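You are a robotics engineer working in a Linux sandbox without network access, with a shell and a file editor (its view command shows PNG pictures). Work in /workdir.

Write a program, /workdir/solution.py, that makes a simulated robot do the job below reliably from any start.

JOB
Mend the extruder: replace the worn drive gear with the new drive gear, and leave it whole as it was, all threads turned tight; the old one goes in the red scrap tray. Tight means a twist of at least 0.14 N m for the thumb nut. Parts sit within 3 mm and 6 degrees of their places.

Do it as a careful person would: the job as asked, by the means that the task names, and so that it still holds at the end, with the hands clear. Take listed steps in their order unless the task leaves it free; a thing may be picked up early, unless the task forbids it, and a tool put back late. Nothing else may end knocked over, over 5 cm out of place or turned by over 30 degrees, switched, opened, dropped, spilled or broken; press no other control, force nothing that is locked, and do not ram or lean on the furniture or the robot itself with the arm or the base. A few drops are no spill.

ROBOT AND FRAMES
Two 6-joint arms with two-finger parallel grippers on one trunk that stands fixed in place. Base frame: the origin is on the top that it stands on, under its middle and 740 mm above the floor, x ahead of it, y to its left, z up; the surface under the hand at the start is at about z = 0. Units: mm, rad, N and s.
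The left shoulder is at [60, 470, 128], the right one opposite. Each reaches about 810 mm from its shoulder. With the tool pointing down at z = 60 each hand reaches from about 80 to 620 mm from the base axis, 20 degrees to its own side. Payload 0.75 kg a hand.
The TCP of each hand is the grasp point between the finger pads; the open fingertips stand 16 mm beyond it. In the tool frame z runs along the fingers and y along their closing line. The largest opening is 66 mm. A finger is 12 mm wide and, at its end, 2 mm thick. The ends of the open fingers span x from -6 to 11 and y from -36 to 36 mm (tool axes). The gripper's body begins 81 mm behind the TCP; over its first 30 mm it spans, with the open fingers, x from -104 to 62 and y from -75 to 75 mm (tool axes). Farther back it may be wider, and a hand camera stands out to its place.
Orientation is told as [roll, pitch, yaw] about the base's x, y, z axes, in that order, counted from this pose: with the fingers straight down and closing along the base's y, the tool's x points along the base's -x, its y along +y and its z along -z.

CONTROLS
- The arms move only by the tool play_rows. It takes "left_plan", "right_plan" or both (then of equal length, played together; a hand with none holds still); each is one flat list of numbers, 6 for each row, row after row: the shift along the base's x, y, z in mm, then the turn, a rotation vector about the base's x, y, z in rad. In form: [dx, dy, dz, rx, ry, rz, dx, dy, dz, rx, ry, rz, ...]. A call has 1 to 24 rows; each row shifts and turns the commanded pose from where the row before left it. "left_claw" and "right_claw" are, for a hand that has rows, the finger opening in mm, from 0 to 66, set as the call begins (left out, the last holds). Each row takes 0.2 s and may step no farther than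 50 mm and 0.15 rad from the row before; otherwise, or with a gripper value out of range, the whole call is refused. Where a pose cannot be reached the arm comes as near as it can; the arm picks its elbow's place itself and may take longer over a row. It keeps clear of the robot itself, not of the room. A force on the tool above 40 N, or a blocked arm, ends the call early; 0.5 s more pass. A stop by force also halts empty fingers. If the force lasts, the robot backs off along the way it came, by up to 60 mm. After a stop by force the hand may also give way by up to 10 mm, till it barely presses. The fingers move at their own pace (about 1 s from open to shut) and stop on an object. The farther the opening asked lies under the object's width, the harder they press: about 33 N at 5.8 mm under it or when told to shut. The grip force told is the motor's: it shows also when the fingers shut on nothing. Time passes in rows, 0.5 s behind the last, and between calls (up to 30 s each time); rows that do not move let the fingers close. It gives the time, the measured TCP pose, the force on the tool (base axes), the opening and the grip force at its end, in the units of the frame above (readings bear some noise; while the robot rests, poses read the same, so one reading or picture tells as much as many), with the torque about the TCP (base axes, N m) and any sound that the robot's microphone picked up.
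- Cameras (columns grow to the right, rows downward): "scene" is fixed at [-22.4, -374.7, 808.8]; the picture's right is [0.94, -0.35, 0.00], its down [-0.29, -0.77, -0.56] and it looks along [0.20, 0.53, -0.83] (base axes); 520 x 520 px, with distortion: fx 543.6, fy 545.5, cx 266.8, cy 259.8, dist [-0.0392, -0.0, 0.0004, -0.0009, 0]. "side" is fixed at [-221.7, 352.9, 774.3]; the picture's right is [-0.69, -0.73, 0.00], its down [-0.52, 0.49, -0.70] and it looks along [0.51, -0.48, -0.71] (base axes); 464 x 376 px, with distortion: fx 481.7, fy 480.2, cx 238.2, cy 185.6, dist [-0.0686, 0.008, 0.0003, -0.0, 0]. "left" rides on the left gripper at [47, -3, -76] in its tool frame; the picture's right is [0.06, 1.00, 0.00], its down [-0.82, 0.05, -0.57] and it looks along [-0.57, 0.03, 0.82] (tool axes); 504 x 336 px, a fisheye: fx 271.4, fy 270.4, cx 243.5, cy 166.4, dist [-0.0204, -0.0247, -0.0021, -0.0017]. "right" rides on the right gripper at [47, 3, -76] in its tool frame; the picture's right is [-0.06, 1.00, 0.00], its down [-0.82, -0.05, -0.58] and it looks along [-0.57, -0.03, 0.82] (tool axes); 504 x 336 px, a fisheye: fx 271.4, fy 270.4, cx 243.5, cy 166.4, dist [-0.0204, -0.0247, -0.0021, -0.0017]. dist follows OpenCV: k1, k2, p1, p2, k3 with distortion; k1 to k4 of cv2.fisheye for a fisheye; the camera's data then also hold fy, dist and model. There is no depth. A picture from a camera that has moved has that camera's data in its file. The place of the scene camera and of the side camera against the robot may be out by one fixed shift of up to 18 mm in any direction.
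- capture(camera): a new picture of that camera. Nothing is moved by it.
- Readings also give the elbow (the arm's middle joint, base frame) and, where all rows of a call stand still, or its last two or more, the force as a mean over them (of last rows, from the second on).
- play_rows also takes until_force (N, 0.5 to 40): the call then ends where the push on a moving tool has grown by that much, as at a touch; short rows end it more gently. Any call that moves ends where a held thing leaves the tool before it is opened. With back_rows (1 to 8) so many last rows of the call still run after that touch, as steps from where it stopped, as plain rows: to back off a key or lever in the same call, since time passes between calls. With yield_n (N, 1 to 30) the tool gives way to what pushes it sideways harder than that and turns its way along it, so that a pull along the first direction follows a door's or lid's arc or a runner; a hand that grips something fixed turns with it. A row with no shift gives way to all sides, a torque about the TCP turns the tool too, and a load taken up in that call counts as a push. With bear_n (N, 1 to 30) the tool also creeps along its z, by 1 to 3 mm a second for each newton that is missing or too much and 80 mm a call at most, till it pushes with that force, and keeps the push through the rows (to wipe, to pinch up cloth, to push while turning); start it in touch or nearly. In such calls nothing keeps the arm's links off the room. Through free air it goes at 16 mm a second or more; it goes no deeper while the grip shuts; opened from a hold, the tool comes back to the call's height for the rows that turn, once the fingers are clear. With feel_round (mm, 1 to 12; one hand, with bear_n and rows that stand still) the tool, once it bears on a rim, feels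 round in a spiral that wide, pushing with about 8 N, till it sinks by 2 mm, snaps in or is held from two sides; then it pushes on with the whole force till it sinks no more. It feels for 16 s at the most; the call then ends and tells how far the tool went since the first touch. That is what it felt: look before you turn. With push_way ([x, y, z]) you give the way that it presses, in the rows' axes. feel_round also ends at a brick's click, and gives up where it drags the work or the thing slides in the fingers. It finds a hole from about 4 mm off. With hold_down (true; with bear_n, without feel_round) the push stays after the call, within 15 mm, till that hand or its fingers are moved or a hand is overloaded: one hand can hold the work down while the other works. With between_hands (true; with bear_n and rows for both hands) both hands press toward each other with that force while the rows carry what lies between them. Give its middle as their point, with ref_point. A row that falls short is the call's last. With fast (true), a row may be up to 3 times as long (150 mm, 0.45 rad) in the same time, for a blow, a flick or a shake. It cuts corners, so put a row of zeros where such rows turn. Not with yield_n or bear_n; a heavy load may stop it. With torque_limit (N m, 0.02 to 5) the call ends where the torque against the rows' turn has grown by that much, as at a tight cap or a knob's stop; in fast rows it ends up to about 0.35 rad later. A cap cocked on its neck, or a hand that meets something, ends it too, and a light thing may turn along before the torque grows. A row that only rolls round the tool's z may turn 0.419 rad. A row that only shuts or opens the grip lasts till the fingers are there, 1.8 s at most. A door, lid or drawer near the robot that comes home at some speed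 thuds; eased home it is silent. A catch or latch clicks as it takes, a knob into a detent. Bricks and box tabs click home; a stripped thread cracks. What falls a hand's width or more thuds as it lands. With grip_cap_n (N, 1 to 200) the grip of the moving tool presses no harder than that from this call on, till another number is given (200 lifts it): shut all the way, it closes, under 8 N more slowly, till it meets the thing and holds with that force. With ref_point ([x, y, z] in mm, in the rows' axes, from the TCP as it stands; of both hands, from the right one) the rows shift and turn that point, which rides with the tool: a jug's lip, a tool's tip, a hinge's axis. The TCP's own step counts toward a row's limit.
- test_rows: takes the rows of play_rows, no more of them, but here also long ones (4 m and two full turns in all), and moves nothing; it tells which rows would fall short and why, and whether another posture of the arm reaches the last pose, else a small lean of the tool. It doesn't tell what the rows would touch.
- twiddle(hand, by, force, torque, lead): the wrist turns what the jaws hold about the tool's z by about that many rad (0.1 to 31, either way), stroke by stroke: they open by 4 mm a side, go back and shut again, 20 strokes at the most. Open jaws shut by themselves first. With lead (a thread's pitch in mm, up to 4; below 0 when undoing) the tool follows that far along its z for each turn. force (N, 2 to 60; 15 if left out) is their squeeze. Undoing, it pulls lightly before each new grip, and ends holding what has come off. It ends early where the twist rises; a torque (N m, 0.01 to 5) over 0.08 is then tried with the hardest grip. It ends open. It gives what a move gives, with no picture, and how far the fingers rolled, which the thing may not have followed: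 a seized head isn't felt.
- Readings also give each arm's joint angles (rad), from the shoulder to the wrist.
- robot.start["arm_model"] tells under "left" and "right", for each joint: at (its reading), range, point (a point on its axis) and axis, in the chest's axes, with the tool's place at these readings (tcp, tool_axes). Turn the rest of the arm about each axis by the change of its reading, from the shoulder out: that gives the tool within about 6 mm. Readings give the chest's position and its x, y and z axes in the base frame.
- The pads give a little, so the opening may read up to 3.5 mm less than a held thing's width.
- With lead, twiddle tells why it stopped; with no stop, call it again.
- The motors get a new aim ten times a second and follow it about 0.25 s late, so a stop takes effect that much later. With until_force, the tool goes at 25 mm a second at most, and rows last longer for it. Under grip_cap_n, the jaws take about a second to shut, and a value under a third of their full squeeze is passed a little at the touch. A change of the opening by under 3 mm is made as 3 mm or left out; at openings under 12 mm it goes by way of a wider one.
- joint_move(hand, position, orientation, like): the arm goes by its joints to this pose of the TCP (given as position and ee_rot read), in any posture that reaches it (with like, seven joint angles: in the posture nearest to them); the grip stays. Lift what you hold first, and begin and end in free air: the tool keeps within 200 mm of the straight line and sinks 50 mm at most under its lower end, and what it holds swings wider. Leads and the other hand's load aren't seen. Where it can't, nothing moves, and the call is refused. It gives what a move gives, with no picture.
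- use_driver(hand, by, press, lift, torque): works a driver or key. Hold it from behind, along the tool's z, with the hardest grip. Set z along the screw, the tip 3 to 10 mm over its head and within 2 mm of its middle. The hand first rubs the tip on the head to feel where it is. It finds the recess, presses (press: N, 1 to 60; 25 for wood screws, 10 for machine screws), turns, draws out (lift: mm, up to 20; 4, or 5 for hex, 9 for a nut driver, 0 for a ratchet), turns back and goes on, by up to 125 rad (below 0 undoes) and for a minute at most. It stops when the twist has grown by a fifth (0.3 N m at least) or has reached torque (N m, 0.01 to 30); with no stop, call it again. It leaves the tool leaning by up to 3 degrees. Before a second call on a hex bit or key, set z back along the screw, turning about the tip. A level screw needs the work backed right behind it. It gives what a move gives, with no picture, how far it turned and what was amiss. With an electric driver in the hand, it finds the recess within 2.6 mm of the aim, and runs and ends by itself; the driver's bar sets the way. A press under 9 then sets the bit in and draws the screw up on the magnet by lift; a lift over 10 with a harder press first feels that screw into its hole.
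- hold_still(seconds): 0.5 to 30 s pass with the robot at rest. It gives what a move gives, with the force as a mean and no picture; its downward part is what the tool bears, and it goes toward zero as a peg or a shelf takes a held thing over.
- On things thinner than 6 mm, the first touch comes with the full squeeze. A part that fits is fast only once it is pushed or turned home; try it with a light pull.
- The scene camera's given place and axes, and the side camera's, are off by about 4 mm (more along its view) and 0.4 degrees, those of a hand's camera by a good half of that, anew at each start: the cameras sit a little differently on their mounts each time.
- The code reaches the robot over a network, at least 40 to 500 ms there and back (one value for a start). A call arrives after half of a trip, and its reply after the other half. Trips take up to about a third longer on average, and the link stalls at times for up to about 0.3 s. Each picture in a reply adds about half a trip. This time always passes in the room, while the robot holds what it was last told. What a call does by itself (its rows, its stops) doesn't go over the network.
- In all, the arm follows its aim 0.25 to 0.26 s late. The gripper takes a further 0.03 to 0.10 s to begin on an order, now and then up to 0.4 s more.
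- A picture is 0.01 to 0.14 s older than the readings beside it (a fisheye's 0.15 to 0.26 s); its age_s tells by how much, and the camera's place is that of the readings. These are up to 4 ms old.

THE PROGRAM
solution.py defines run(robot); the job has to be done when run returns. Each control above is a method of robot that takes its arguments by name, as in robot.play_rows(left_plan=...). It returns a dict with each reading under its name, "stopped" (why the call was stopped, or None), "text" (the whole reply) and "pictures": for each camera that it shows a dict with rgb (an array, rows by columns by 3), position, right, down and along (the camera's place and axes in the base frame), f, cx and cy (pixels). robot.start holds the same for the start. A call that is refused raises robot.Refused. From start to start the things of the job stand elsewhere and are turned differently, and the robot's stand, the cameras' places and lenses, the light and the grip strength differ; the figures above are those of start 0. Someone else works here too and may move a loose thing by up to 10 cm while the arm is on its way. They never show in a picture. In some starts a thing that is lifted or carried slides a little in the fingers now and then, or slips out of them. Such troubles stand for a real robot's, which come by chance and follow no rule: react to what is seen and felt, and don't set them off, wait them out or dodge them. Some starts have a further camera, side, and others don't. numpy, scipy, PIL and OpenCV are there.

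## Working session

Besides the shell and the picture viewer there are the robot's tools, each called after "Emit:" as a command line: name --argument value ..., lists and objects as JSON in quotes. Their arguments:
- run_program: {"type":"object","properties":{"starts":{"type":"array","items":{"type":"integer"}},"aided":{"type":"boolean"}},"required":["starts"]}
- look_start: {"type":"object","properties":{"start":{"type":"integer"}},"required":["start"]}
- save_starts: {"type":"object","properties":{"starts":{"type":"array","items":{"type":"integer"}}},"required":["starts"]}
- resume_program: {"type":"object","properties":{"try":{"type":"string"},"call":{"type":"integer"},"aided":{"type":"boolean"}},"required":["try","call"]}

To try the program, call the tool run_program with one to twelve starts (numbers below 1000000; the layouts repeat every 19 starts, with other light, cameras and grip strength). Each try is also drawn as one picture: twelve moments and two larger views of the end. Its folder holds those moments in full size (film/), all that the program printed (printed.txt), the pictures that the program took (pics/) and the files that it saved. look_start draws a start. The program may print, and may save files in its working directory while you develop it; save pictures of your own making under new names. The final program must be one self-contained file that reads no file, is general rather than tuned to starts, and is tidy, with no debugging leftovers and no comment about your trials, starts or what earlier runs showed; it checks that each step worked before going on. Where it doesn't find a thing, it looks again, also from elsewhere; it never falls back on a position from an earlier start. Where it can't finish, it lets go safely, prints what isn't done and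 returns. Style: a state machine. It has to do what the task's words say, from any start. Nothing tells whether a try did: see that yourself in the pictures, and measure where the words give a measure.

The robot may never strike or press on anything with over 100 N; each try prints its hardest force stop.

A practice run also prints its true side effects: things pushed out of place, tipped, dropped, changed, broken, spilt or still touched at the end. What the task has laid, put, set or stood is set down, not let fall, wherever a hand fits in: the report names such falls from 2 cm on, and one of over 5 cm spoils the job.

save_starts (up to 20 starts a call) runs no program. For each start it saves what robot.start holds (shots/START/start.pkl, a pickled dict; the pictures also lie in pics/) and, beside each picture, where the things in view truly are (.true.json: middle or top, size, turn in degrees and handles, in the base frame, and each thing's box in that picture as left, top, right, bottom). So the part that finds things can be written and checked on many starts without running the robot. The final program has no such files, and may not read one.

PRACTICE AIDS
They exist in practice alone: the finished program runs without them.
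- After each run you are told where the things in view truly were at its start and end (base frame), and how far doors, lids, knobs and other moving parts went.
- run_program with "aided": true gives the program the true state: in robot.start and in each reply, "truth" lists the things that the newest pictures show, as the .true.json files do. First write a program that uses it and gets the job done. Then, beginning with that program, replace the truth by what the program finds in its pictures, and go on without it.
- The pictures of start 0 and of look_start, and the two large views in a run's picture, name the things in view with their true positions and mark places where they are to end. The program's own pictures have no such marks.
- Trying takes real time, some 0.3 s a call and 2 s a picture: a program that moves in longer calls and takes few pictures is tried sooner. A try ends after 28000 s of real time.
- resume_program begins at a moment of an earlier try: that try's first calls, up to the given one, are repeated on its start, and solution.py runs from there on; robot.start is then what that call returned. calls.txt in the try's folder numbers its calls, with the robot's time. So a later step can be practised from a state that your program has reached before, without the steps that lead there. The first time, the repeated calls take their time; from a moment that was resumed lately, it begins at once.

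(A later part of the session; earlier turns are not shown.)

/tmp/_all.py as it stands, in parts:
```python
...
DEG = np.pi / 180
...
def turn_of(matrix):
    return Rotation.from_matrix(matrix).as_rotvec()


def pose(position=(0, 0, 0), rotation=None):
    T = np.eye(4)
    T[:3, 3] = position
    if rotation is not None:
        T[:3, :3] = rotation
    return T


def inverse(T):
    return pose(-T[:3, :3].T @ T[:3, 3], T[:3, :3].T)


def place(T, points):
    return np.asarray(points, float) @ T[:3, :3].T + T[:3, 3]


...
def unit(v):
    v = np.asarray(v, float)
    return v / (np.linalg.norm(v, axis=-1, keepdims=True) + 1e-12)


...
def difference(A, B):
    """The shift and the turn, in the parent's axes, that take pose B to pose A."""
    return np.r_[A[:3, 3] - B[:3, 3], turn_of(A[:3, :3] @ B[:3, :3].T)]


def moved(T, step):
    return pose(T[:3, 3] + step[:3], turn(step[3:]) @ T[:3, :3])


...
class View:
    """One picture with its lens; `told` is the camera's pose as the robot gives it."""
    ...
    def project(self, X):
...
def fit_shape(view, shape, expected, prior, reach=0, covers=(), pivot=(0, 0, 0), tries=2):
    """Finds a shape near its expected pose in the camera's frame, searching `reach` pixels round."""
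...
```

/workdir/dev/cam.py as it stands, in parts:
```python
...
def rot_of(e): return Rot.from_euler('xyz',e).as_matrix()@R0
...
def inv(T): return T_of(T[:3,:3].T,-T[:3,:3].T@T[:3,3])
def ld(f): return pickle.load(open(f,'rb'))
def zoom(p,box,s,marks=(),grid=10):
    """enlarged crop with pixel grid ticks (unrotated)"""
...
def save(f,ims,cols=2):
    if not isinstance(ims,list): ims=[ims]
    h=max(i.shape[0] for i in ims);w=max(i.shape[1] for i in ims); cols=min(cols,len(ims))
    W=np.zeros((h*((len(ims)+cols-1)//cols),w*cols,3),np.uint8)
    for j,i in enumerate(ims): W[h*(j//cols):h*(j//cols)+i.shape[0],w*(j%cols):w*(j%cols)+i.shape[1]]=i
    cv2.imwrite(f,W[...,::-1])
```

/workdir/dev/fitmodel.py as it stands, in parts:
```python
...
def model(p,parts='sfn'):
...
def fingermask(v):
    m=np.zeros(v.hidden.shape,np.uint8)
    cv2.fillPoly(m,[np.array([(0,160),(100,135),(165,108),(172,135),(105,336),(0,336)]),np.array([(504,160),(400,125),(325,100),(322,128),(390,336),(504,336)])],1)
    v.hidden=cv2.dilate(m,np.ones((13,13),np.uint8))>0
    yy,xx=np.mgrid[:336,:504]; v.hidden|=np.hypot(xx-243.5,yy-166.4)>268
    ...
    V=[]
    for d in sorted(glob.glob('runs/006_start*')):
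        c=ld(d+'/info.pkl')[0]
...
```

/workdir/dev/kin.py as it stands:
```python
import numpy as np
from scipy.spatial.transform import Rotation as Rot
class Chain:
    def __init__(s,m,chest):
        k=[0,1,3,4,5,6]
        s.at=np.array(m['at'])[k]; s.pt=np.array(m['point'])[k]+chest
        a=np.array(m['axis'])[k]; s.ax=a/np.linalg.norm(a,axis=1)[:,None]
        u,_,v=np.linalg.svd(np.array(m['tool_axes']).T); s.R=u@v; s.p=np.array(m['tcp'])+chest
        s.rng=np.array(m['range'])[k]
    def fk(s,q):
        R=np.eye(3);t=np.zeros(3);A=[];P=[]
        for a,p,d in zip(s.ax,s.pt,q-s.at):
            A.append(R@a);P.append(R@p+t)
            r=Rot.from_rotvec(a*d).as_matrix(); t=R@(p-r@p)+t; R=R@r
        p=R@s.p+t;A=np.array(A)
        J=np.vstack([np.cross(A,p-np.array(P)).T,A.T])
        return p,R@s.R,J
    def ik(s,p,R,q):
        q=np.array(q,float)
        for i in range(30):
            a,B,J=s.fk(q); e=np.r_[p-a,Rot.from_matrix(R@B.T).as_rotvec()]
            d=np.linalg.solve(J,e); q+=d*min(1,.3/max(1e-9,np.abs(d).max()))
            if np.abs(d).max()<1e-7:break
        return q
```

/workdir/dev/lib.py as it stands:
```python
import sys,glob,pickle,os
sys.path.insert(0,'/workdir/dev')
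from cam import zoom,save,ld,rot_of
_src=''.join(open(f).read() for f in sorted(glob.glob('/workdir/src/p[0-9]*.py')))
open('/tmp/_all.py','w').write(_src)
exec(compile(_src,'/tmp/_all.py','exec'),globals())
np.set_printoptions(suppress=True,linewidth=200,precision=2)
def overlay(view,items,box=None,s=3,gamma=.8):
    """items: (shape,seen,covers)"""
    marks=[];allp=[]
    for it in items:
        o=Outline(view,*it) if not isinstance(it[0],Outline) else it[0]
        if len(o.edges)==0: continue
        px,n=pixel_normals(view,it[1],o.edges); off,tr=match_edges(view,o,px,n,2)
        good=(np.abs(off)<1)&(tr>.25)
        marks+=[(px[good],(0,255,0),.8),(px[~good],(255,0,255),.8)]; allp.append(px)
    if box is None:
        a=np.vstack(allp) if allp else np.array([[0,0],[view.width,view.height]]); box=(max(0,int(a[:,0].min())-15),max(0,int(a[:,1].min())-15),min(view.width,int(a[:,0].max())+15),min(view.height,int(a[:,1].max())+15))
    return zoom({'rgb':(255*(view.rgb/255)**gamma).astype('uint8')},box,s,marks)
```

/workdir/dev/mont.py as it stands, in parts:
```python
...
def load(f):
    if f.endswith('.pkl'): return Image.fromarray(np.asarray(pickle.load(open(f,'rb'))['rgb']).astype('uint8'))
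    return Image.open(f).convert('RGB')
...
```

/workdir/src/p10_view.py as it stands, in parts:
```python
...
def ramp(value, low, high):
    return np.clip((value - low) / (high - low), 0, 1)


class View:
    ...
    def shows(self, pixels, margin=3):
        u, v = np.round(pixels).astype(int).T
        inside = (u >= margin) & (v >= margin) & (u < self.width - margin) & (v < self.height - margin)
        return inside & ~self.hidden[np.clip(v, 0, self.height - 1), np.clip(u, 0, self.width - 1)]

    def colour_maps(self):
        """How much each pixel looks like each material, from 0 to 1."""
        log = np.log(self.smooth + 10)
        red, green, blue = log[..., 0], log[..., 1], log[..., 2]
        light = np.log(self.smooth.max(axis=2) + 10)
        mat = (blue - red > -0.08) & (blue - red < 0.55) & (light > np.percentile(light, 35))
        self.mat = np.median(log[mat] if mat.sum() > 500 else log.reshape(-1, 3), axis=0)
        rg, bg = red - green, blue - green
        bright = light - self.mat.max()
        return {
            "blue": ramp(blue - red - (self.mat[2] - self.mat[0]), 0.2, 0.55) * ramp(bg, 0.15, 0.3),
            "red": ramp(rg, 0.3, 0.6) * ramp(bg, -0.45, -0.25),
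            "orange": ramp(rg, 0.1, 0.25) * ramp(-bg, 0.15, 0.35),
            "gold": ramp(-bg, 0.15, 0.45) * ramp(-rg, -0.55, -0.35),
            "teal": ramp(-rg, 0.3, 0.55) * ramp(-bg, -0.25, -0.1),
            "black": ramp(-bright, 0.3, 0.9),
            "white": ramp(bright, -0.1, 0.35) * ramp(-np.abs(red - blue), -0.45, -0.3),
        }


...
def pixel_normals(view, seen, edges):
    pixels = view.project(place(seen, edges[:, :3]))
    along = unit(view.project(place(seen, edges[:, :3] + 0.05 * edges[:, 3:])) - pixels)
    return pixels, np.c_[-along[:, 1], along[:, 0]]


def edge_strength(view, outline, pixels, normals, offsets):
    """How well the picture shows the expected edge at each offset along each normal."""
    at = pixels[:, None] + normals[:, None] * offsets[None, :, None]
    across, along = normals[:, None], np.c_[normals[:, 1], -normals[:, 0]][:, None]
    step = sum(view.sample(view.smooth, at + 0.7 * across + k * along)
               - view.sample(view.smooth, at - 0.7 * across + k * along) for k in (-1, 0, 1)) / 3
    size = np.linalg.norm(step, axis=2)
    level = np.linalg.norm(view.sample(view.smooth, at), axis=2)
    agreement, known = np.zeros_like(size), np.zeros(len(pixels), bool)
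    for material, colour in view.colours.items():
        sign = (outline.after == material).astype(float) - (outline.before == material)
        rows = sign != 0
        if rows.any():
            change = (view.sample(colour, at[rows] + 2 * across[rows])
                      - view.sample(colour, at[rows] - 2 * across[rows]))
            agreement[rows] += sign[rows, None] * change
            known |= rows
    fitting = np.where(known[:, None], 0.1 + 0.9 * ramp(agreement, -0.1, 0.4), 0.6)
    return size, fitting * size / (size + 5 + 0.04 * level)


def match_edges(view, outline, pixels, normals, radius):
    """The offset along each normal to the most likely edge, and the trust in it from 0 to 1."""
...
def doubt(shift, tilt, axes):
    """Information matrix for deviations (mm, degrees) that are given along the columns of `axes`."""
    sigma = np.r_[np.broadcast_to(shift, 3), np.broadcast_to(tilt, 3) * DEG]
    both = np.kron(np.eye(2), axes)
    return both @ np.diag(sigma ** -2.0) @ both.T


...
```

View /tmp/v.png

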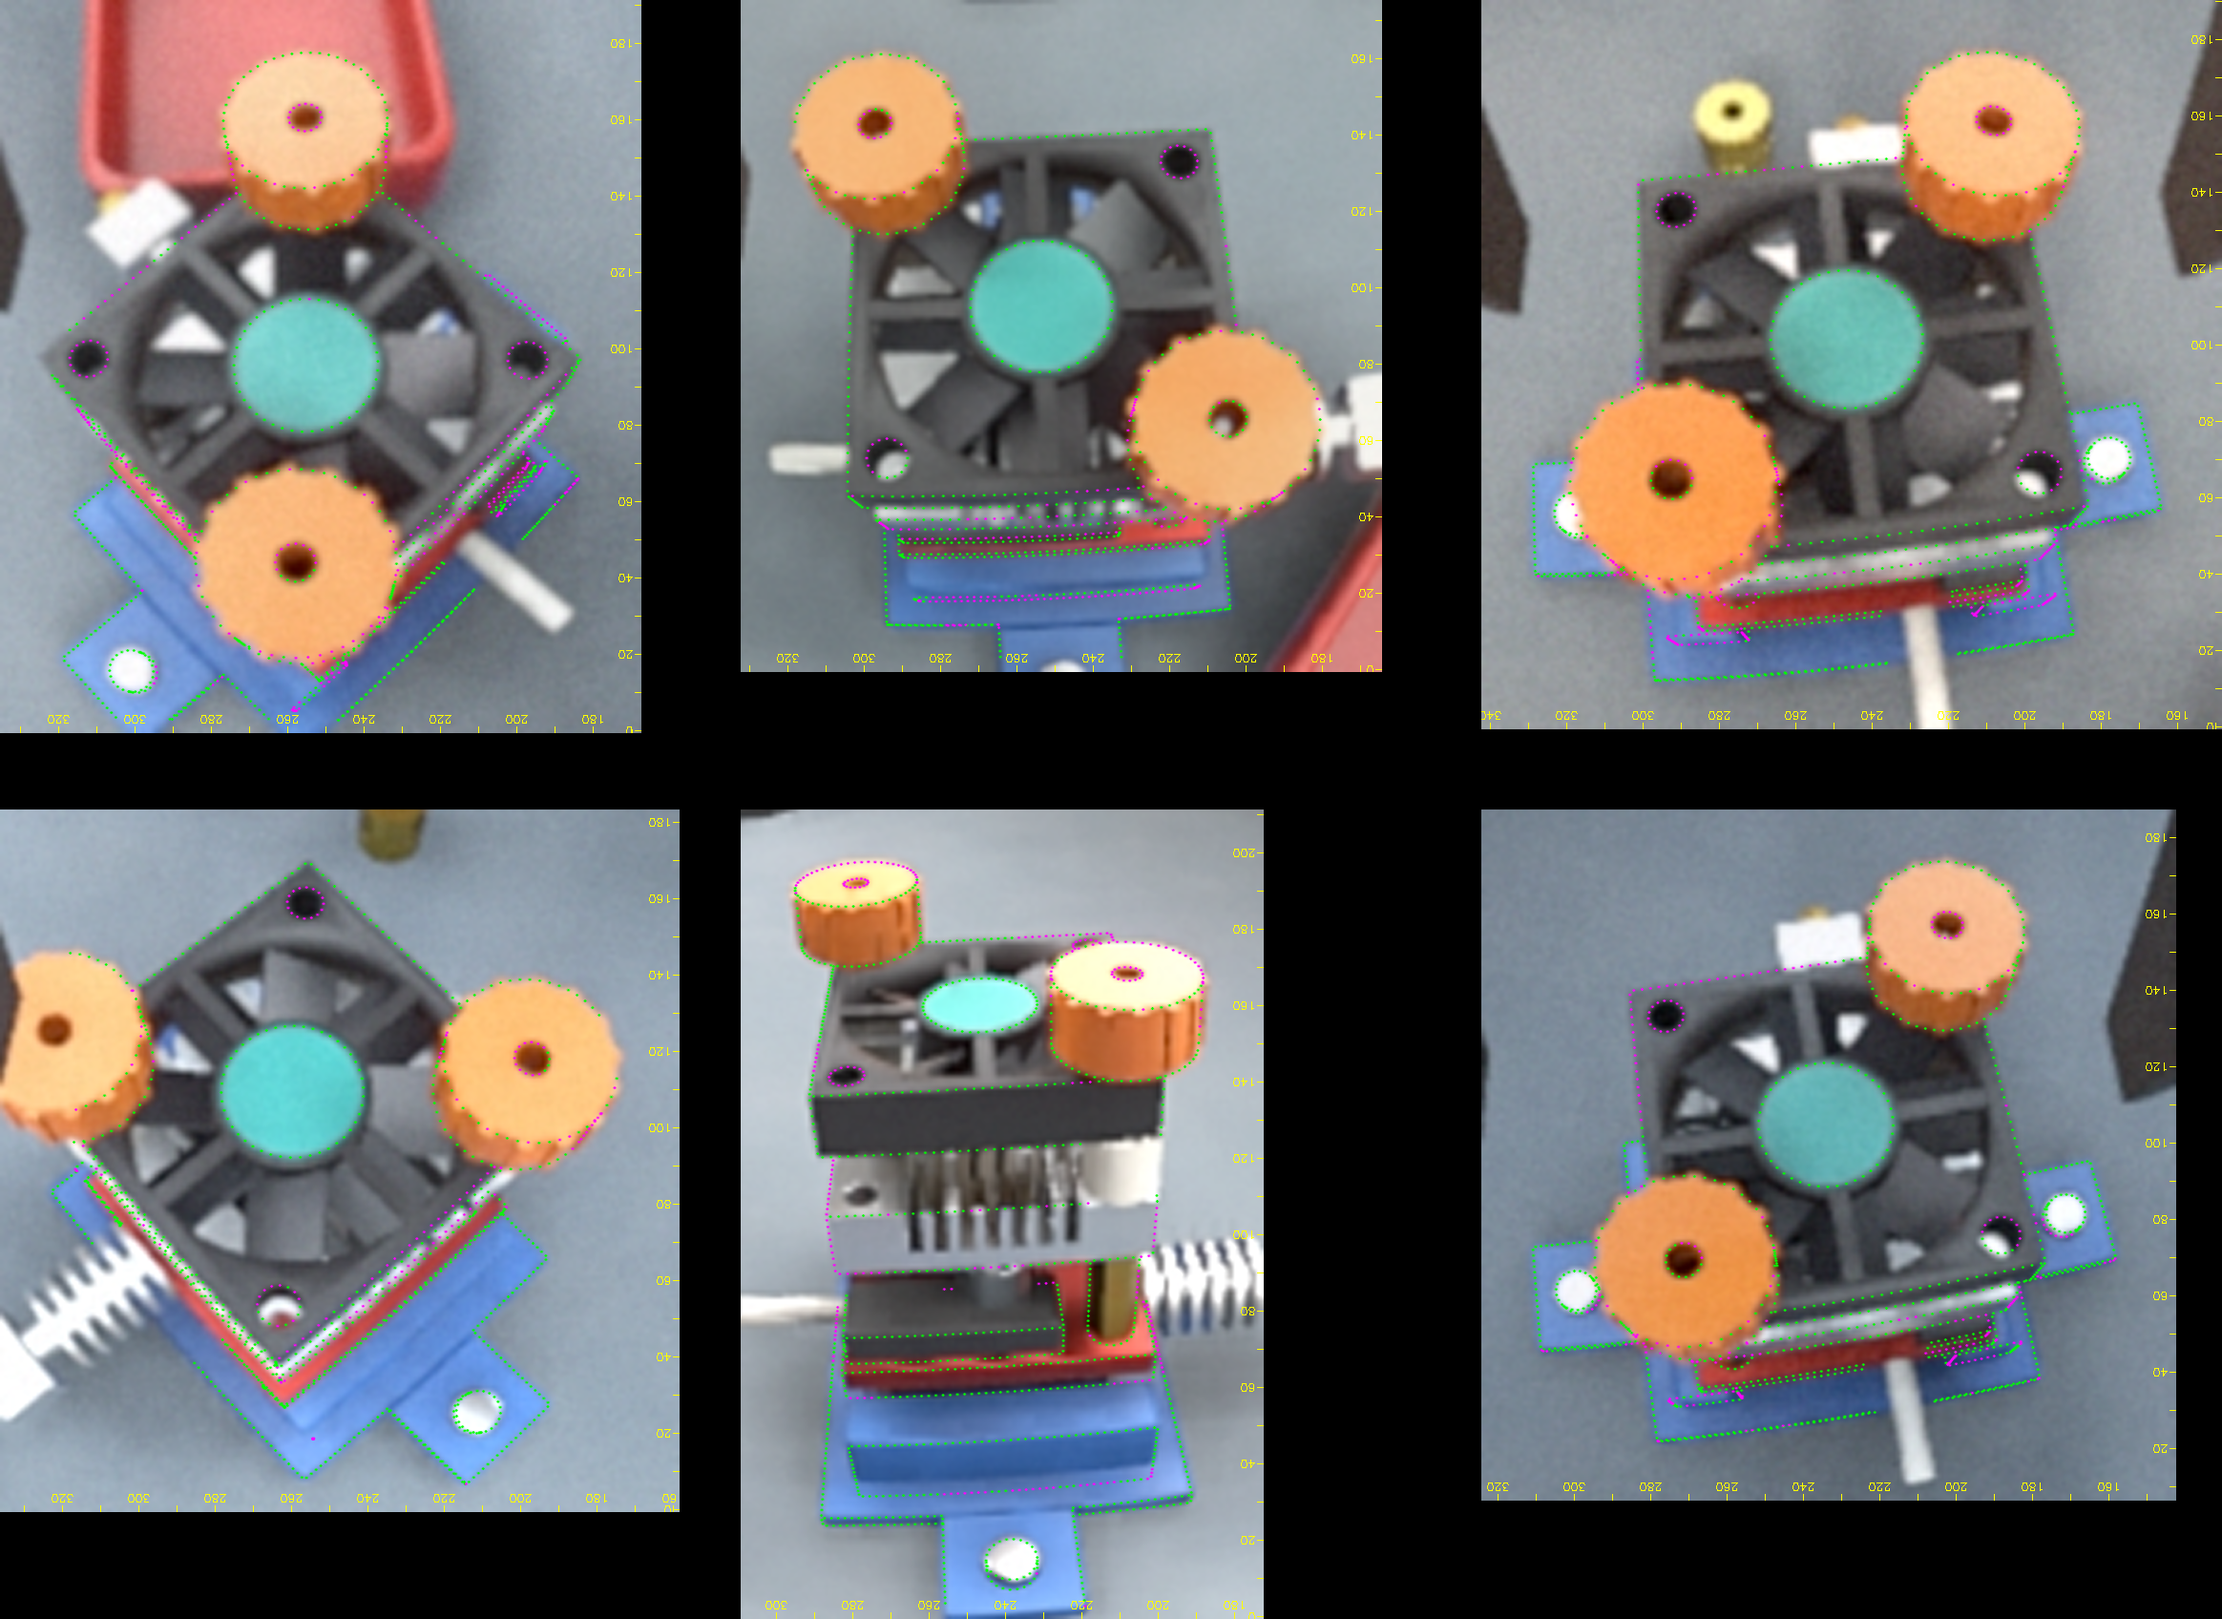

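```bash
cd /workdir; cat > /tmp/t3.py <<'E'
import sys; sys.path.insert(0,'/workdir/dev')
from lib import *
ims=[]
for w in (66,30,8):
    p=ld(f'runs/006_start0/right_w{w}.pkl'); v=View(p); r=p['rep']; T=pose(r['right_position'],rot_of(r['right_ee_rot']))
    M=inverse(T)@v.told; o=r['right_opening']; print(M[:3,3],o)
    pts=np.array([(8.4,.2,14.3),(-.6,0,13.3),(-26.5,7.8,-50),(15.5,15,-20),(12.1,7.9,-64.3)])
    mk=[]
    for s in (1,-1):
        q=pts*[1,s,1]+[0,s*o/2,0]; mk.append((v.project(place(inverse(M),q)),(255,0,0),2))
    p['rgb']=(255*(p['rgb']/255)**.5).astype('uint8')
    ims.append(zoom(p,(240,95,504,336),2,mk,20) if w!=8 else zoom(p,(200,95,504,336),2,mk,20))
save('/tmp/v.png',ims,3)
E
python3 /tmp/t3.py
```

```text
[ 47.2    3.07 -76.15] 65.9
[ 47.45   3.47 -76.14] 30.1
[ 47.35   3.52 -76.14] 8.0
```

View /tmp/v.png

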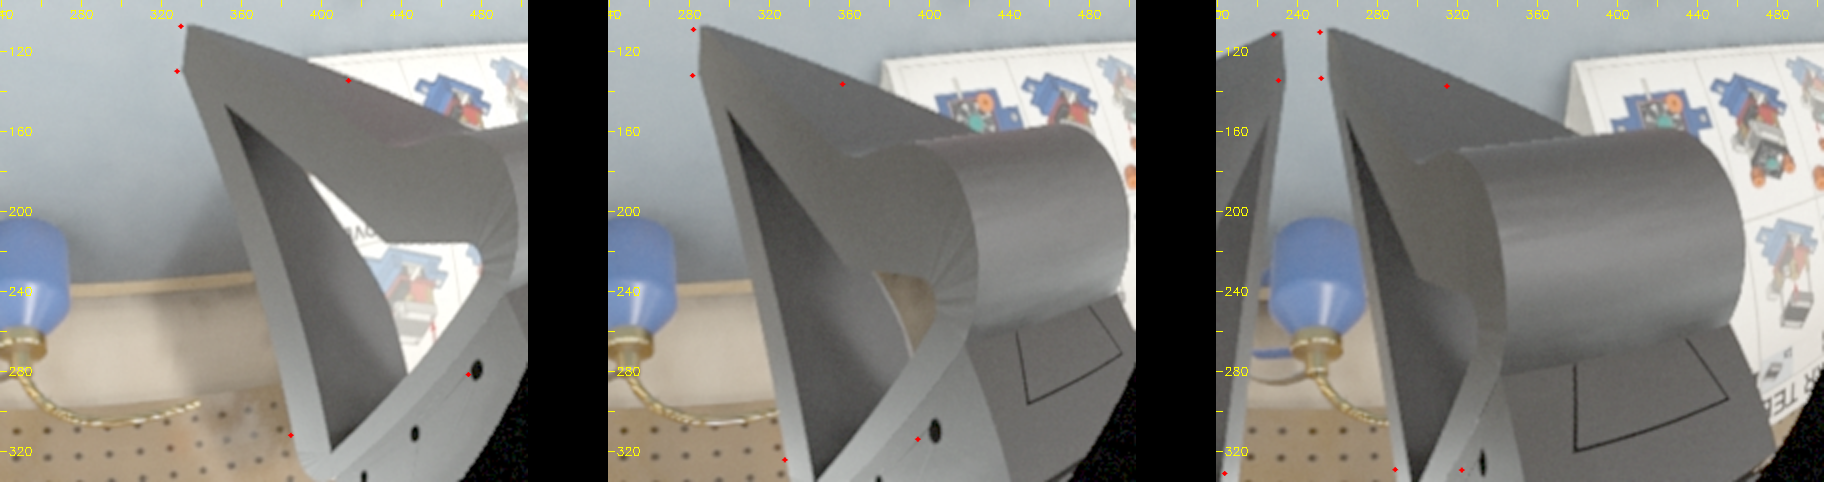

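```bash
cd /workdir; python3 - <<'E'
import re
s=open('src/p10_view.py').read()
s=s.replace('''            "black": ramp(-bright, 0.3, 0.9),
            "white": ramp(bright, -0.1, 0.35) * ramp(-np.abs(red - blue), -0.45, -0.3),
''','''            "black": 1.5 * ramp(-bright, -0.2, 1.2),
            "hole": -bright,
            "white": 1.2 * ramp(bright, -0.4, 0.6) * ramp(-np.abs(red - blue), -0.5, -0.3),
''')
s=s.replace('''    agreement, known = np.zeros_like(size), np.zeros(len(pixels), bool)''','''    agreement, known = np.full_like(size, -1), np.zeros(len(pixels), bool)''')
s=s.replace('''agreement[rows] += sign[rows, None] * change''','''agreement[rows] = np.maximum(agreement[rows], sign[rows, None] * change)''')
open('src/p10_view.py','w').write(s)
E
cat > dev/fitfinger.py <<'E'
import sys; sys.path.insert(0,'/workdir/dev')
from lib import *
from scipy.optimize import least_squares
P=np.array([(8.4,.2,14.3),(-.6,0,13.3),(-26.5,7.8,-50),(8.4,1,14.3),(15.5,15,-20)],float)
SEG=[(1,0,6,.15,.85),(2,1,30,.15,.97),(3,4,16,.08,.75)]
def edges(P,o):
    E=[]
    for s in (1,-1):
        Q=P*[1,s,1]+[0,s*o/2,0]
        for a,b,n,t0,t1 in SEG:
            t=np.linspace(t0,t1,n)[:,None]; E.append(np.c_[Q[a]+(Q[b]-Q[a])*t,np.tile(s*unit(Q[b]-Q[a]),(n,1))])
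    return np.vstack(E)
class O: pass
def outl(E):
    o=O(); o.edges=E; o.before=np.array(['black']*len(E)); o.after=np.array(['ground']*len(E)); o.weights=np.ones(len(E)); return o
G=[]
for d in sorted(glob.glob('runs/006_start*')):
    for h in('left','right'):
        g=[];Ms=[]
        for w in (66,30,8):
            p=ld(f'{d}/{h}_w{w}.pkl'); v=View(p); v.colours={'black':v.colours['black']}; r=p['rep']; T=pose(r[h+'_position'],rot_of(r[h+'_ee_rot']))
            Ms.append(inverse(T)@v.told); g.append((v,r[h+'_opening']))
        M=Ms[0].copy(); M[:3,3]=np.mean([m[:3,3] for m in Ms],0)
        G.append([d[9:]+h,g,M,np.zeros(6)])
for n,g,M,x in G[:4]: print(n,M[:3,3],turn_of(M[:3,:3]))
v,o=G[0][1][0]; px,n=pixel_normals(v,inverse(G[0][2]),edges(P,o)); print(px[[3,20,45]],n[[3,20,45]])
for it,rad in enumerate((14,12,8,5,3,2,2,2)):
    H=np.eye(15)/25; b=np.zeros(15); keep=[]; rs=[]
    for G_ in G:
        n,g,M,x=G_; A=[];B=[];R=[];W=[]
        for v,o in g:
            seen=inverse(moved(M,x)); E=edges(P,o); px,nn=pixel_normals(v,seen,E); off,tr=match_edges(v,outl(E),px,nn,rad)
            f=lambda P,x:((v.project(place(inverse(moved(M,x)),edges(P,o)[:,:3]))-px)*nn).sum(1)
            A.append(np.array([f(P,x+1e-4*e)/1e-4 for e in np.eye(6)]).T); B.append(np.array([f(P+1e-4*e.reshape(5,3),x)/1e-4 for e in np.eye(15)]).T)
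            R.append(off); W.append(tr*v.shows(px)/(1+(off/(rad*.4))**2)**2/2)
        A,B,R,W=map(np.concatenate,(A,B,R,W)); pr=doubt(2,.25,np.eye(3)); rs.append(np.median(np.abs(R[W>.05])))
        AA=A.T@(A*W[:,None])+pr; AB=A.T@(B*W[:,None]); ar=A.T@(W*R)-pr@x; K=np.linalg.solve(AA,AB)
        H+=B.T@(B*W[:,None])-AB.T@K; b+=B.T@(W*R)-K.T@ar; keep.append((np.linalg.solve(AA,ar),K))
    st=np.linalg.solve(H,b) if it>1 else np.zeros(15); P=P+st.reshape(5,3)
    for G_,(a,K) in zip(G,keep): G_[3]=G_[3]+a-K@st
    print(it,np.mean(rs),np.max(rs))
print(P); X=np.array([g[3] for g in G]); X[:,3:]/=DEG; print(X); print(X.mean(0),X.std(0))
pickle.dump({g[0]:moved(g[2],g[3]) for g in G},open('/tmp/mounts.pkl','wb'))
E
python3 dev/fitfinger.py
```

```text
start0left [ 47.28  -2.64 -76.22] [-0.49 -0.46  1.46]
start0right [ 47.33   3.35 -76.14] [-0.47 -0.5   1.57]
start1left [ 47.51  -3.22 -76.71] [-0.49 -0.46  1.46]
start1right [ 47.73   2.12 -76.62] [-0.47 -0.5   1.57]
[[329.67 127.09]
 [348.84 212.87]
 [367.68 131.95]] [[ 0.98  0.21]
 [ 0.97 -0.25]
 [-0.4   0.92]]
0 2.6168310595239745 5.1722003147006035
1 2.0846842624014243 4.206483408808708
2 1.3125885603173326 2.805115297436714
3 0.9060567663982511 2.286669582128525
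4 nan nan
5 nan nan
6 nan nan
7 nan nan
[[  8.3   -0.05  13.56]
 [ -1.23  -0.01  14.22]
 [-26.5    7.23 -50.06]
 [  8.78   0.98  14.4 ]
 [ 15.34  16.41 -19.5 ]]
[[-0.59  0.57  0.73 -0.01  0.01 -0.  ]
 [-0.33 -1.23 -0.    0.05 -0.01 -0.01]
 [ 0.74 -0.69 -0.34  0.    0.    0.03]
 [ 0.53 -0.65 -0.96 -0.01 -0.01  0.05]
 [-0.1   0.16  1.21 -0.02  0.02  0.02]
 [ 1.17  0.51 -2.18 -0.05 -0.03  0.02]
 [-1.76 -0.01 -1.68  0.03 -0.05  0.03]
 [ 0.19  0.76  0.28 -0.    0.01 -0.02]
 [-0.34  0.52 -0.11 -0.02 -0.   -0.03]
 [-0.43  0.81 -0.66 -0.02 -0.02 -0.01]
 [ 0.12 -1.97  0.65  0.01  0.02  0.05]
 [ 1.55  0.21 -1.1  -0.01  0.    0.01]
 [-0.83 -0.74 -0.14  0.   -0.01  0.04]
 [-0.34  1.05 -1.6  -0.03 -0.03  0.01]
 [-0.13 -0.68  0.6   0.01  0.01  0.03]
 [-1.35  0.09 -1.45 -0.03 -0.05  0.04]
 [ 0.12 -0.57  1.53  0.05  0.03 -0.03]
 [-0.42 -0.38  0.21  0.   -0.01  0.01]
 [ 0.61  0.11  0.08  0.    0.02 -0.01]
 [ 0.25 -0.29  1.2   0.01  0.03 -0.01]
 [ 0.8  -0.7   1.43 -0.02  0.04  0.03]
 [ 1.56 -0.67  0.58  0.02  0.04 -0.01]
 [ 0.06  1.    1.   -0.01  0.02 -0.01]
 [-1.08  0.7   0.71 -0.01 -0.02 -0.01]]
[-0.   -0.09 -0.   -0.   -0.    0.01] [0.82 0.75 1.03 0.02 0.02 0.02]
numpy/_core/fromnumeric.py:3860: RuntimeWarning: Mean of empty slice.
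  return _methods._mean(a, axis=axis, dtype=dtype,
numpy/_core/_methods.py:144: RuntimeWarning: invalid value encountered in scalar divide
  ret = ret.dtype.type(ret / rcount)
```

```bash
cd /workdir; sed -i "s/o.before=np.array(\['black'\]\*len(E)); o.after=np.array(\['ground'\]\*len(E))/o.after=np.array(['black']*len(E)); o.before=np.array(['ground']*len(E))/; s/(14,12,8,5,3,2,2,2)/(14,12,8,5,3,2,2,2,2,2)/" dev/fitfinger.py; cat >> dev/fitfinger.py <<'E'
for k in (0,1):
    Z=np.array([np.r_[g[2][:3,3],moved(g[2],g[3])[:3,3],turn_of(g[2][:3,:3]@G[k][2][:3,:3].T)/DEG] for g in G[k::2]]); print(Z[:5]); print('mean',Z.mean(0),'sd',Z.std(0))
E
python3 dev/fitfinger.py 2>&1 | tail -n +11 | grep -v '^ \[.*\]$' | head -50;  python3 dev/fitfinger.py 2>&1 | sed -n '21,32p'
```

```text
1 0.8147276330115952 2.0241395253688097
2 0.5460764624294825 1.4108220264315605
3 0.30976062919944525 1.2495098859071732
4 0.22167273688440522 0.7897584512829781
5 0.17136959436660013 0.6038459166884422
6 0.1441631829366088 0.3880693167448044
7 0.13072473385060826 0.19206088781356812
8 0.12967989686876535 0.18969745934009552
9 0.12776609789580107 0.18168260157108307
[[  8.33  -0.05  15.19]
[[-1.05 -2.16 -3.05 -0.15 -0.1   0.07]
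[-0.   -0.03 -0.   -0.08 -0.    0.04] [1.62 1.28 2.26 0.12 0.06 0.13]
[[ 47.28  -2.64 -76.22  46.23  -4.81 -79.27   0.     0.     0.  ]
mean [ 47.01  -2.91 -76.59  46.64  -3.55 -76.07   0.03  -0.01   0.  ] sd [0.33 0.47 0.22 1.85 0.95 2.01 0.06 0.05 0.03]
[[ 47.33   3.35 -76.14  47.13   2.39 -74.72   0.     0.     0.  ]
mean [ 46.96   2.65 -76.32  47.33   3.23 -76.84   0.11   0.05   0.08] sd [0.54 0.68 0.18 1.23 1.05 2.37 0.06 0.06 0.04]
 [ -0.92  -0.1   15.12]
 [-24.9    6.59 -50.53]
 [  8.99   1.92  14.81]
 [ 15.69  16.97 -19.2 ]]
[[-1.05 -2.16 -3.05 -0.15 -0.1   0.07]
 [-0.2  -0.96  1.42  0.25  0.01 -0.02]
 [-0.29  0.35  2.52 -0.04  0.06 -0.16]
 [ 0.9  -0.33  0.13  0.09 -0.07  0.21]
 [-2.61  0.08  3.29 -0.1  -0.02 -0.22]
 [ 1.49  0.7  -1.4  -0.07 -0.01  0.15]
 [-2.09  0.34  0.42 -0.31 -0.03 -0.02]
 [-0.63  0.77 -4.14 -0.02 -0.02 -0.05]
```

```bash
cd /workdir; cat > /tmp/t4.py <<'E'
import sys; sys.path.insert(0,'/workdir/dev')
from fitmodel import *
from kin import Chain
P=ld('/tmp/P.pkl'); P['rz0']=26; S=model(P); MM=ld('/tmp/mounts.pkl'); D={}
for f,seen,a in ld('/tmp/V.pkl'):
    p=ld(f); v=View(p); fingermask(v); d=os.path.dirname(f); h=os.path.basename(f).split('_')[0]
    c,am=ld(d+'/info.pkl'); fit=fit_shape(v,S,seen,doubt(10,4,np.eye(3)),pivot=(0,0,70))
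    r=p['rep']; T=pose(r[h+'_position'],rot_of(r[h+'_ee_rot'])); true=pose(c)@inverse(fit.seen)@inverse(MM[d[9:]+h])
    ch=Chain(am[h],np.array([0,0,128.])); q=ch.ik(T[:3,3],T[:3,:3],np.array(r[h+'_joint angles'])[[0,1,3,4,5,6]])
    D.setdefault(d[9:]+h,[]).append((q,ch.fk(q)[2],difference(true,T),fit.agreement,np.linalg.inv(fit.information)))
pickle.dump(D,open('/tmp/D.pkl','wb'))
print(am['right'])
E
python3 /tmp/t4.py; cat > /tmp/t5.py <<'E'
import sys; sys.path.insert(0,'/workdir/dev')
from lib import *
D=ld('/tmp/D.pkl'); W=np.r_[1,1,1,150,150,150]
allr=[]
for k,L in D.items():
    A=np.vstack([J*W[:,None] for q,J,d,*_ in L]); b=np.concatenate([d*W for q,J,d,*_ in L])
    x=np.linalg.lstsq(A,b,rcond=None)[0]; r=(b-A@x).reshape(-1,6)/W; r[:,3:]/=DEG; allr.append(r)
    e=np.array([d for q,J,d,*_ in L]); print(k.ljust(14),'dq(deg)',x/DEG,'rms',r.std(0),'mean err',e.mean(0)*np.r_[1,1,1,[1/DEG]*3])
print(np.array(allr).mean(0)); print(np.array(allr).std(0))
print(np.sqrt(np.diag(L[1][4]))*np.r_[1,1,1,[1/DEG]*3])
for k in list(D)[:3]:
    print(k); print(np.array([np.linalg.solve(J,d) for q,J,d,*_ in D[k]])/DEG)
E
python3 /tmp/t5.py
```

```text
{'at': [0.85399, -0.07487, 0.0, 1.37759, 0.0007, 1.85965, 0.85015], 'range': [[-3.05433, 3.05433], [-1.81514, 1.22173], [0.0, 0.0], [0.03491, 3.10669], [-3.05433, 3.05433], [-1.8326, 2.19911], [-3.05433, 3.05433]], 'point': [[60.0, -470.0, -48.0], [60.0, -470.0, 0.0], [60.0, -470.0, 0.0], [84.3, -442.2, 303.7], [211.0, -296.8, 356.6], [274.3, -224.1, 383.1], [272.8, -225.7, 278.4]], 'axis': [[0.0, 0.0, 1.0], [-0.7539, 0.657, 0.0], [0.0, 0.0, 0.0], [-0.7539, 0.657, 0.0], [0.6335, 0.7269, 0.2649], [-0.754, 0.6569, 0.0007], [-0.0141, -0.0151, -0.9998]], 'slides': [False, False, False, False, False, False, False], 'tcp': [271.6, -227.1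, 183.4], 'tool_axes': [[-0.9999, -0.0031, 0.0133], [-0.0033, 0.9999, -0.0151], [-0.0133, -0.0151, -0.9998]]}
start0left     dq(deg) [ 0.42  0.34 -0.08 -0.55 -0.45 -2.03] rms [0.56 0.43 0.26 0.1  0.16 0.24] mean err [-1.29 -2.23 -2.34 -0.03 -0.76 -2.42]
start0right    dq(deg) [ 0.89  0.49 -0.57 -2.4  -0.03  1.27] rms [0.58 0.51 0.31 0.1  0.11 0.21] mean err [ 1.46  2.41 -0.96 -0.5  -2.2   0.08]
start1left     dq(deg) [ 0.33 -0.72  0.79  0.48 -1.72 -0.23] rms [0.63 0.35 0.29 0.06 0.08 0.1 ] mean err [-2.55 -3.82  1.89 -1.68 -0.35 -0.35]
start1right    dq(deg) [ 0.32 -0.09  0.21 -0.96 -0.6   3.35] rms [0.46 0.37 0.26 0.1  0.14 0.12] mean err [ 0.82  1.11 -0.32 -0.04 -0.81 -3.  ]
start12left    dq(deg) [ 0.2   0.73 -0.89 -1.96  1.55  1.67] rms [0.52 0.87 0.41 0.18 0.07 0.18] mean err [ 3.77  2.88 -1.96  1.96 -1.22  1.17]
start12right   dq(deg) [ 0.73  0.54 -0.41 -1.41 -0.39  1.28] rms [0.42 0.74 0.23 0.18 0.14 0.18] mean err [-0.14  3.32 -2.18 -0.3  -1.3  -0.31]
start13left    dq(deg) [-0.33 -0.21  0.26  0.34  0.08  1.46] rms [0.35 0.55 0.37 0.22 0.15 0.15] mean err [1.36 1.66 0.44 0.07 0.45 1.81]
start13right   dq(deg) [ 0.05 -0.77  0.53  1.61 -1.51  4.98] rms [0.47 0.33 0.43 0.24 0.14 0.12] mean err [-4.6   3.77  3.64  2.02  1.49 -5.22]
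start18left    dq(deg) [-0.54  0.33 -0.8  -0.72  2.4  -3.66] rms [0.63 0.51 0.57 0.14 0.09 0.27] mean err [ 4.31  5.54  1.39  1.92 -0.33 -3.37]
start2left     dq(deg) [-0.89 -1.21  1.67  3.64 -1.88 -0.  ] rms [0.45 0.97 0.84 0.16 0.19 0.23] mean err [-3.43 -1.51  2.58 -2.81  2.56  1.18]
start2right    dq(deg) [ 0.76  0.24 -0.25 -1.9  -0.33  1.31] rms [0.68 0.49 0.32 0.15 0.18 0.22] mean err [ 0.76  1.93 -0.81 -0.58 -1.72 -0.32]
start3left     dq(deg) [ 0.46  0.26 -0.71 -1.35  0.65 -2.2 ] rms [0.95 2.09 1.01 0.26 0.17 0.9 ] mean err [ 1.4  -0.77  1.43  0.35 -1.27 -3.  ]
start4left     dq(deg) [ 1.6   0.67 -0.92 -4.43  0.33 -1.31] rms [0.62 0.42 0.59 0.11 0.07 0.09] mean err [ 3.78 -1.71 -0.52  1.7  -3.92 -4.01]
start5left     dq(deg) [-1.88 -0.6   0.56  3.98  1.67 -3.4 ] rms [0.73 1.57 1.42 0.23 0.09 0.7 ] mean err [-1.36  8.14  1.82 -0.04  3.95 -0.81]
start5right    dq(deg) [ 0.21  0.21 -0.61 -0.85  0.62 -0.01] rms [0.6  0.27 0.42 0.18 0.09 0.48] mean err [ 0.84 -0.11  1.14 -0.38 -0.67  0.31]
start6left     dq(deg) [-0.1   0.33 -0.84 -1.18  1.59 -5.76] rms [0.6  0.7  0.54 0.08 0.08 0.34] mean err [ 3.5   3.    1.3   1.2  -1.04 -5.89]
start6right    dq(deg) [-0.55  1.21 -2.13 -2.01  4.28 -0.69] rms [0.64 1.73 0.75 0.31 0.09 0.75] mean err [ 8.46 -9.23 -0.41 -3.68 -0.73  0.51]
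start8left     dq(deg) [ 1.65  0.9  -0.84 -4.18 -0.43  4.12] rms [0.72 0.49 0.53 0.18 0.31 0.24] mean err [ 2.1  -4.85 -2.76  0.68 -3.73  1.6 ]
start8right    dq(deg) [ 0.28 -0.54  0.54  0.64 -1.8   0.84] rms [0.42 0.17 0.37 0.15 0.18 0.09] mean err [-3.45  4.67  2.17  1.88  0.26 -0.71]
start9right    dq(deg) [-0.33  0.49 -0.66 -0.32  1.37  2.28] rms [0.24 0.24 0.41 0.15 0.06 0.28] mean err [ 2.15 -2.85 -0.47 -1.15  0.52 -2.38]
[[ 0.3   0.32  0.17 -0.   -0.02  0.1 ]
 [ 0.19  0.02  0.29 -0.02  0.02  0.  ]
 [ 0.55  0.15 -0.17  0.03  0.12 -0.09]
 [-0.18  0.04 -0.14 -0.09 -0.01  0.07]
 [-0.48  0.13 -0.08 -0.1   0.06 -0.04]
 [-0.44 -0.49 -0.22  0.04 -0.1  -0.04]]
[[0.66 1.41 0.33 0.19 0.12 0.34]
 [0.38 0.72 0.73 0.18 0.13 0.12]
 [0.29 0.58 0.49 0.23 0.14 0.48]
 [0.26 0.55 0.56 0.12 0.09 0.28]
 [0.24 0.49 0.42 0.18 0.11 0.39]
 [0.63 0.86 0.75 0.18 0.19 0.47]]
[0.05 0.08 0.23 0.1  0.1  0.09]
start0left
[[ 0.61  0.55 -0.41 -0.72 -0.24 -1.72]
 [ 0.38  0.48 -0.29 -0.65 -0.38 -1.97]
 [ 0.33  0.48 -0.37 -0.49 -0.08 -2.26]
 [ 0.42  0.33 -0.11 -0.58 -0.37 -2.04]
 [ 0.4   0.38 -0.06 -0.37 -0.37 -2.41]
 [ 0.69  0.1   0.2  -1.27 -0.87 -0.98]]
start0right
[[ 0.93  0.73 -0.96 -2.37  0.28  1.42]
 [ 0.85  0.54 -0.67 -2.44 -0.02  1.32]
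 [ 0.71  0.54 -0.71 -2.25  0.15  1.1 ]
 [ 0.89  0.71 -0.94 -2.41  0.28  1.19]
 [ 0.98  0.57 -0.71 -2.43  0.11  1.  ]
 [ 1.13  0.24 -0.11 -2.8  -0.58  1.95]]
start1left
[[ 0.28 -0.63  0.57  0.45 -1.55 -0.15]
 [ 0.31 -0.72  0.86  0.43 -1.92 -0.17]
 [ 0.23 -0.78  0.96  0.52 -1.87 -0.39]
 [ 0.33 -0.87  1.02  0.48 -1.94 -0.29]
 [ 0.31 -0.75  0.84  0.62 -1.69 -0.4 ]
 [ 0.55 -0.8   0.88  0.45 -1.9   0.08]]
```

```bash
cd /workdir; cat > /tmp/t5.py <<'E'
import sys; sys.path.insert(0,'/workdir/dev')
from lib import *
D=ld('/tmp/D.pkl'); W=np.r_[1,1,1,150,150,150]
def models(q,J):
    Z=np.zeros((3,6)); I=np.eye(6)
    return {'joint':J,'const':I,'rotJ+t':np.c_[np.vstack([Z,J[3:]]),I[:,:3]],'joint+t':np.c_[J,I[:,:3]],'rotJ+posJ':np.c_[np.vstack([Z,J[3:]]),np.vstack([J[:3],Z])],'joint+const':np.c_[J,I],
      'w3+t':np.c_[np.vstack([Z,J[3:]])[:,3:],I[:,:3]],'w3+posJ':np.c_[np.vstack([Z,J[3:]])[:,3:],np.vstack([J[:3],Z])[:,:3]]}
for m in models(*list(D.values())[0][0][:2]):
    allr=[]
    for k,L in D.items():
        A=np.vstack([models(q,J)[m]*W[:,None] for q,J,d,*_ in L]); b=np.concatenate([d*W for q,J,d,*_ in L])
        x=np.linalg.lstsq(A,b,rcond=1e-4)[0]; r=(b-A@x).reshape(-1,6)/W; r[:,3:]/=DEG; allr.append(r)
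    print(m.ljust(12),A.shape[1],np.array(allr).reshape(-1,6).std(0))
for k in ['start5left','start6right','start3left','start13right']:
    print(k); print(np.array([np.r_[d*np.r_[1,1,1,[1/DEG]*3],q] for q,J,d,*_ in D[k]]))
E
python3 /tmp/t5.py
```

```text
joint        6 [0.59 0.87 0.6  0.19 0.15 0.37]
const        6 [1.34 1.16 0.98 0.22 0.46 0.54]
rotJ+t       9 [1.34 1.16 0.98 0.2  0.11 0.33]
joint+t      9 [0.5  0.56 0.48 0.19 0.14 0.34]
rotJ+posJ    12 [0.5  0.69 0.51 0.2  0.11 0.33]
joint+const  12 [0.45 0.55 0.46 0.16 0.11 0.3 ]
w3+t         6 [1.34 1.16 0.98 0.18 0.16 0.38]
w3+posJ      6 [1.28 1.3  0.99 0.18 0.16 0.38]
start5left
[[-2.21 10.54  1.76  0.34  4.25 -0.64  1.23  0.23  1.37  0.    1.55  0.42]
 [-1.86 10.08  3.88  0.06  4.33 -0.73  1.25  0.39  1.35  0.    1.41  0.45]
 [-1.05  8.64  0.33  0.04  4.35 -1.79  1.26  0.39  1.35 -0.01  1.4   1.26]
 [-1.95  7.74  0.4   0.07  4.2  -0.18  1.25  0.39  1.35  0.02  1.43 -0.32]
 [-2.24  8.47  1.36 -0.28  4.2  -0.71  1.25  0.39  1.33  0.01  1.45 -1.16]
 [ 1.15  3.4   3.2  -0.47  2.37 -0.82  1.08 -0.05  2.08  0.38  0.72 -0.73]]
start6right
[[  9.94 -12.65   1.1   -3.49  -0.89  -0.56   1.27   0.45   1.03   0.     1.66   0.46]
 [  8.73 -12.08   0.97  -4.33  -0.72   0.51   1.29   0.61   0.97   0.     1.55   0.49]
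 [ 10.13  -8.67   0.12  -3.47  -0.84   1.11   1.29   0.61   0.98  -0.01   1.56   1.29]
 [  9.39  -8.59  -0.17  -3.67  -0.96  -0.12   1.28   0.62   0.95   0.03   1.58  -0.29]
 [  8.69  -8.76   0.23  -3.54  -0.86  -0.88   1.28   0.62   0.94   0.02   1.6   -1.12]
 [  3.86  -4.6   -4.7   -3.56  -0.13   3.01   1.15   0.11   1.88   0.33   0.73  -0.63]]
start3left
[[ 3.92  3.75  2.64  0.34 -1.15 -1.79  1.31  0.02  1.64  0.    1.49  0.5 ]
 [ 1.85 -0.26  3.37  0.26 -1.02 -3.04  1.33  0.18  1.66 -0.    1.31  0.53]
 [ 1.5  -1.3   0.72  0.13 -0.91 -4.3   1.33  0.18  1.65 -0.01  1.32  1.33]
 [ 0.93 -1.6   0.67  0.45 -1.09 -2.32  1.33  0.18  1.65  0.01  1.31 -0.25]
 [ 0.82 -1.3   0.86  0.03 -1.22 -2.29  1.33  0.18  1.65  0.02  1.33 -1.08]
 [-0.63 -3.91  0.35  0.93 -2.24 -4.27  1.15 -0.28  2.31  0.34  0.67 -0.64]]
start13right
[[-5.01  3.79  3.67  1.92  1.33 -5.05  1.35  0.22  1.39 -0.    1.53  0.54]
 [-5.07  4.55  3.04  2.26  1.4  -5.43  1.37  0.38  1.38 -0.    1.39  0.56]
 [-4.6   3.82  3.28  2.39  1.2  -5.21  1.37  0.38  1.37 -0.01  1.41  1.37]
 [-5.03  3.84  3.32  1.57  0.95 -5.14  1.35  0.38  1.37  0.01  1.39 -0.21]
 [-5.6   4.13  3.12  1.93  1.09 -5.06  1.36  0.38  1.36  0.02  1.41 -1.05]
 [-2.28  2.48  5.43  2.05  2.94 -5.4   1.23 -0.08  2.13  0.29  0.64 -0.53]]
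```

```bash
cd /workdir; cat > /tmp/t6.py <<'E'
import json,glob,numpy as np
for s in range(19):
    T={}
    for k in (s,s+19):
      for f in glob.glob(f'shots/{k}/pics/*.true.json'):
        j=json.load(open(f)); j=j['things'] if isinstance(j,dict) and 'things' in j else j
        for t in j: T.setdefault(t['name'],t)
    if s==0: print({k:(v['centre'],v['size']) for k,v in T.items()})
    g=lambda n:np.array([v for k,v in T.items() if n in k][0]['centre'][:2])
    d=lambda p:'L%3d R%3d'%(np.hypot(p[0]-60,p[1]-470),np.hypot(p[0]-60,p[1]+470))
    c,n,t=g('fan'),g('new'),g('tray')
    print(s,'ext',c,d(c),'| gear',n,d(n),'rel',n-c,'| tray',t,d(t),'rel',t-c)
E
python3 /tmp/t6.py
```

```text
Traceback (most recent call last):
  File "/tmp/t6.py", line 8, in <module>
    if s==0: print({k:(v['centre'],v['size']) for k,v in T.items()})
                       ~^^^^^^^^^^
KeyError: 'centre'
```

```bash
cd /workdir; sed -i "s/v\['centre'\],v\['size'\]/v.get('centre',v.get('top')),v.get('size')/" /tmp/t6.py; python3 /tmp/t6.py
```

```text
{'new drive gear': ([245.0, 106.0, 9.0], [16.0, 16.0, 18.0]), 'heat sink': ([155.0, -20.0, 58.0], [50.0, 50.0, 12.0]), 'spacer': ([175.0, -40.0, 69.0], [12.0, 12.0, 11.0]), 'cooling fan': ([155.0, -20.0, 80.0], [50.0, 50.0, 11.0]), 'thumb nut': ([175.0, -40.0, 93.0], [22.0, 22.0, 14.0]), 'red scrap tray': ([246.0, -87.0, 4.0], [88.0, 68.0]), 'extruder leaflet': ([452.0, 64.0, 133.0], [420.0, 193.0, 265.0]), 'scrap tray': ([246.0, -87.0, 14.0], [100.0, 80.0, 28.0]), 'oil can': ([550.0, -320.0, 93.0], [186.0, 78.0, 186.0])}Traceback (most recent call last):
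  File "/tmp/t6.py", line 11, in <module>
    c,n,t=g('fan'),g('new'),g('tray')
                            ~^^^^^^^^
  File "/tmp/t6.py", line 9, in <lambda>
    g=lambda n:np.array([v for k,v in T.items() if n in k][0]['centre'][:2])
                        ~~~~~~~~~~~~~~~~~~~~~~~~~~~~~~~~~~~~~^^^^^^^^^^
KeyError: 'centre'
```

```bash
cd /workdir; sed -i "s/if n in k\]/if n in k and 'centre' in v]/" /tmp/t6.py; python3 /tmp/t6.py | tail -n +2
```

```text
0 ext [155. -20.] L499 R459 | gear [245. 106.] L408 R604 rel [ 90. 126.] | tray [246. -87.] L587 R425 rel [ 91. -67.]
1 ext [255.  30.] L481 R536 | gear [339.  45.] L508 R585 rel [84. 15.] | tray [134. -49.] L524 R427 rel [-121.  -79.]
2 ext [255. -20.] L527 R490 | gear [  98. -105.] L576 R366 rel [-157.  -85.] | tray [368. -98.] L646 R482 rel [113. -78.]Traceback (most recent call last):
  File "/tmp/t6.py", line 11, in <module>
    c,n,t=g('fan'),g('new'),g('tray')
                            ~^^^^^^^^
  File "/tmp/t6.py", line 9, in <lambda>
    g=lambda n:np.array([v for k,v in T.items() if n in k and 'centre' in v][0]['centre'][:2])
                        ~~~~~~~~~~~~~~~~~~~~~~~~~~~~~~~~~~~~~~~~~~~~~~~~~~~~^^^
IndexError: list index out of range
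```

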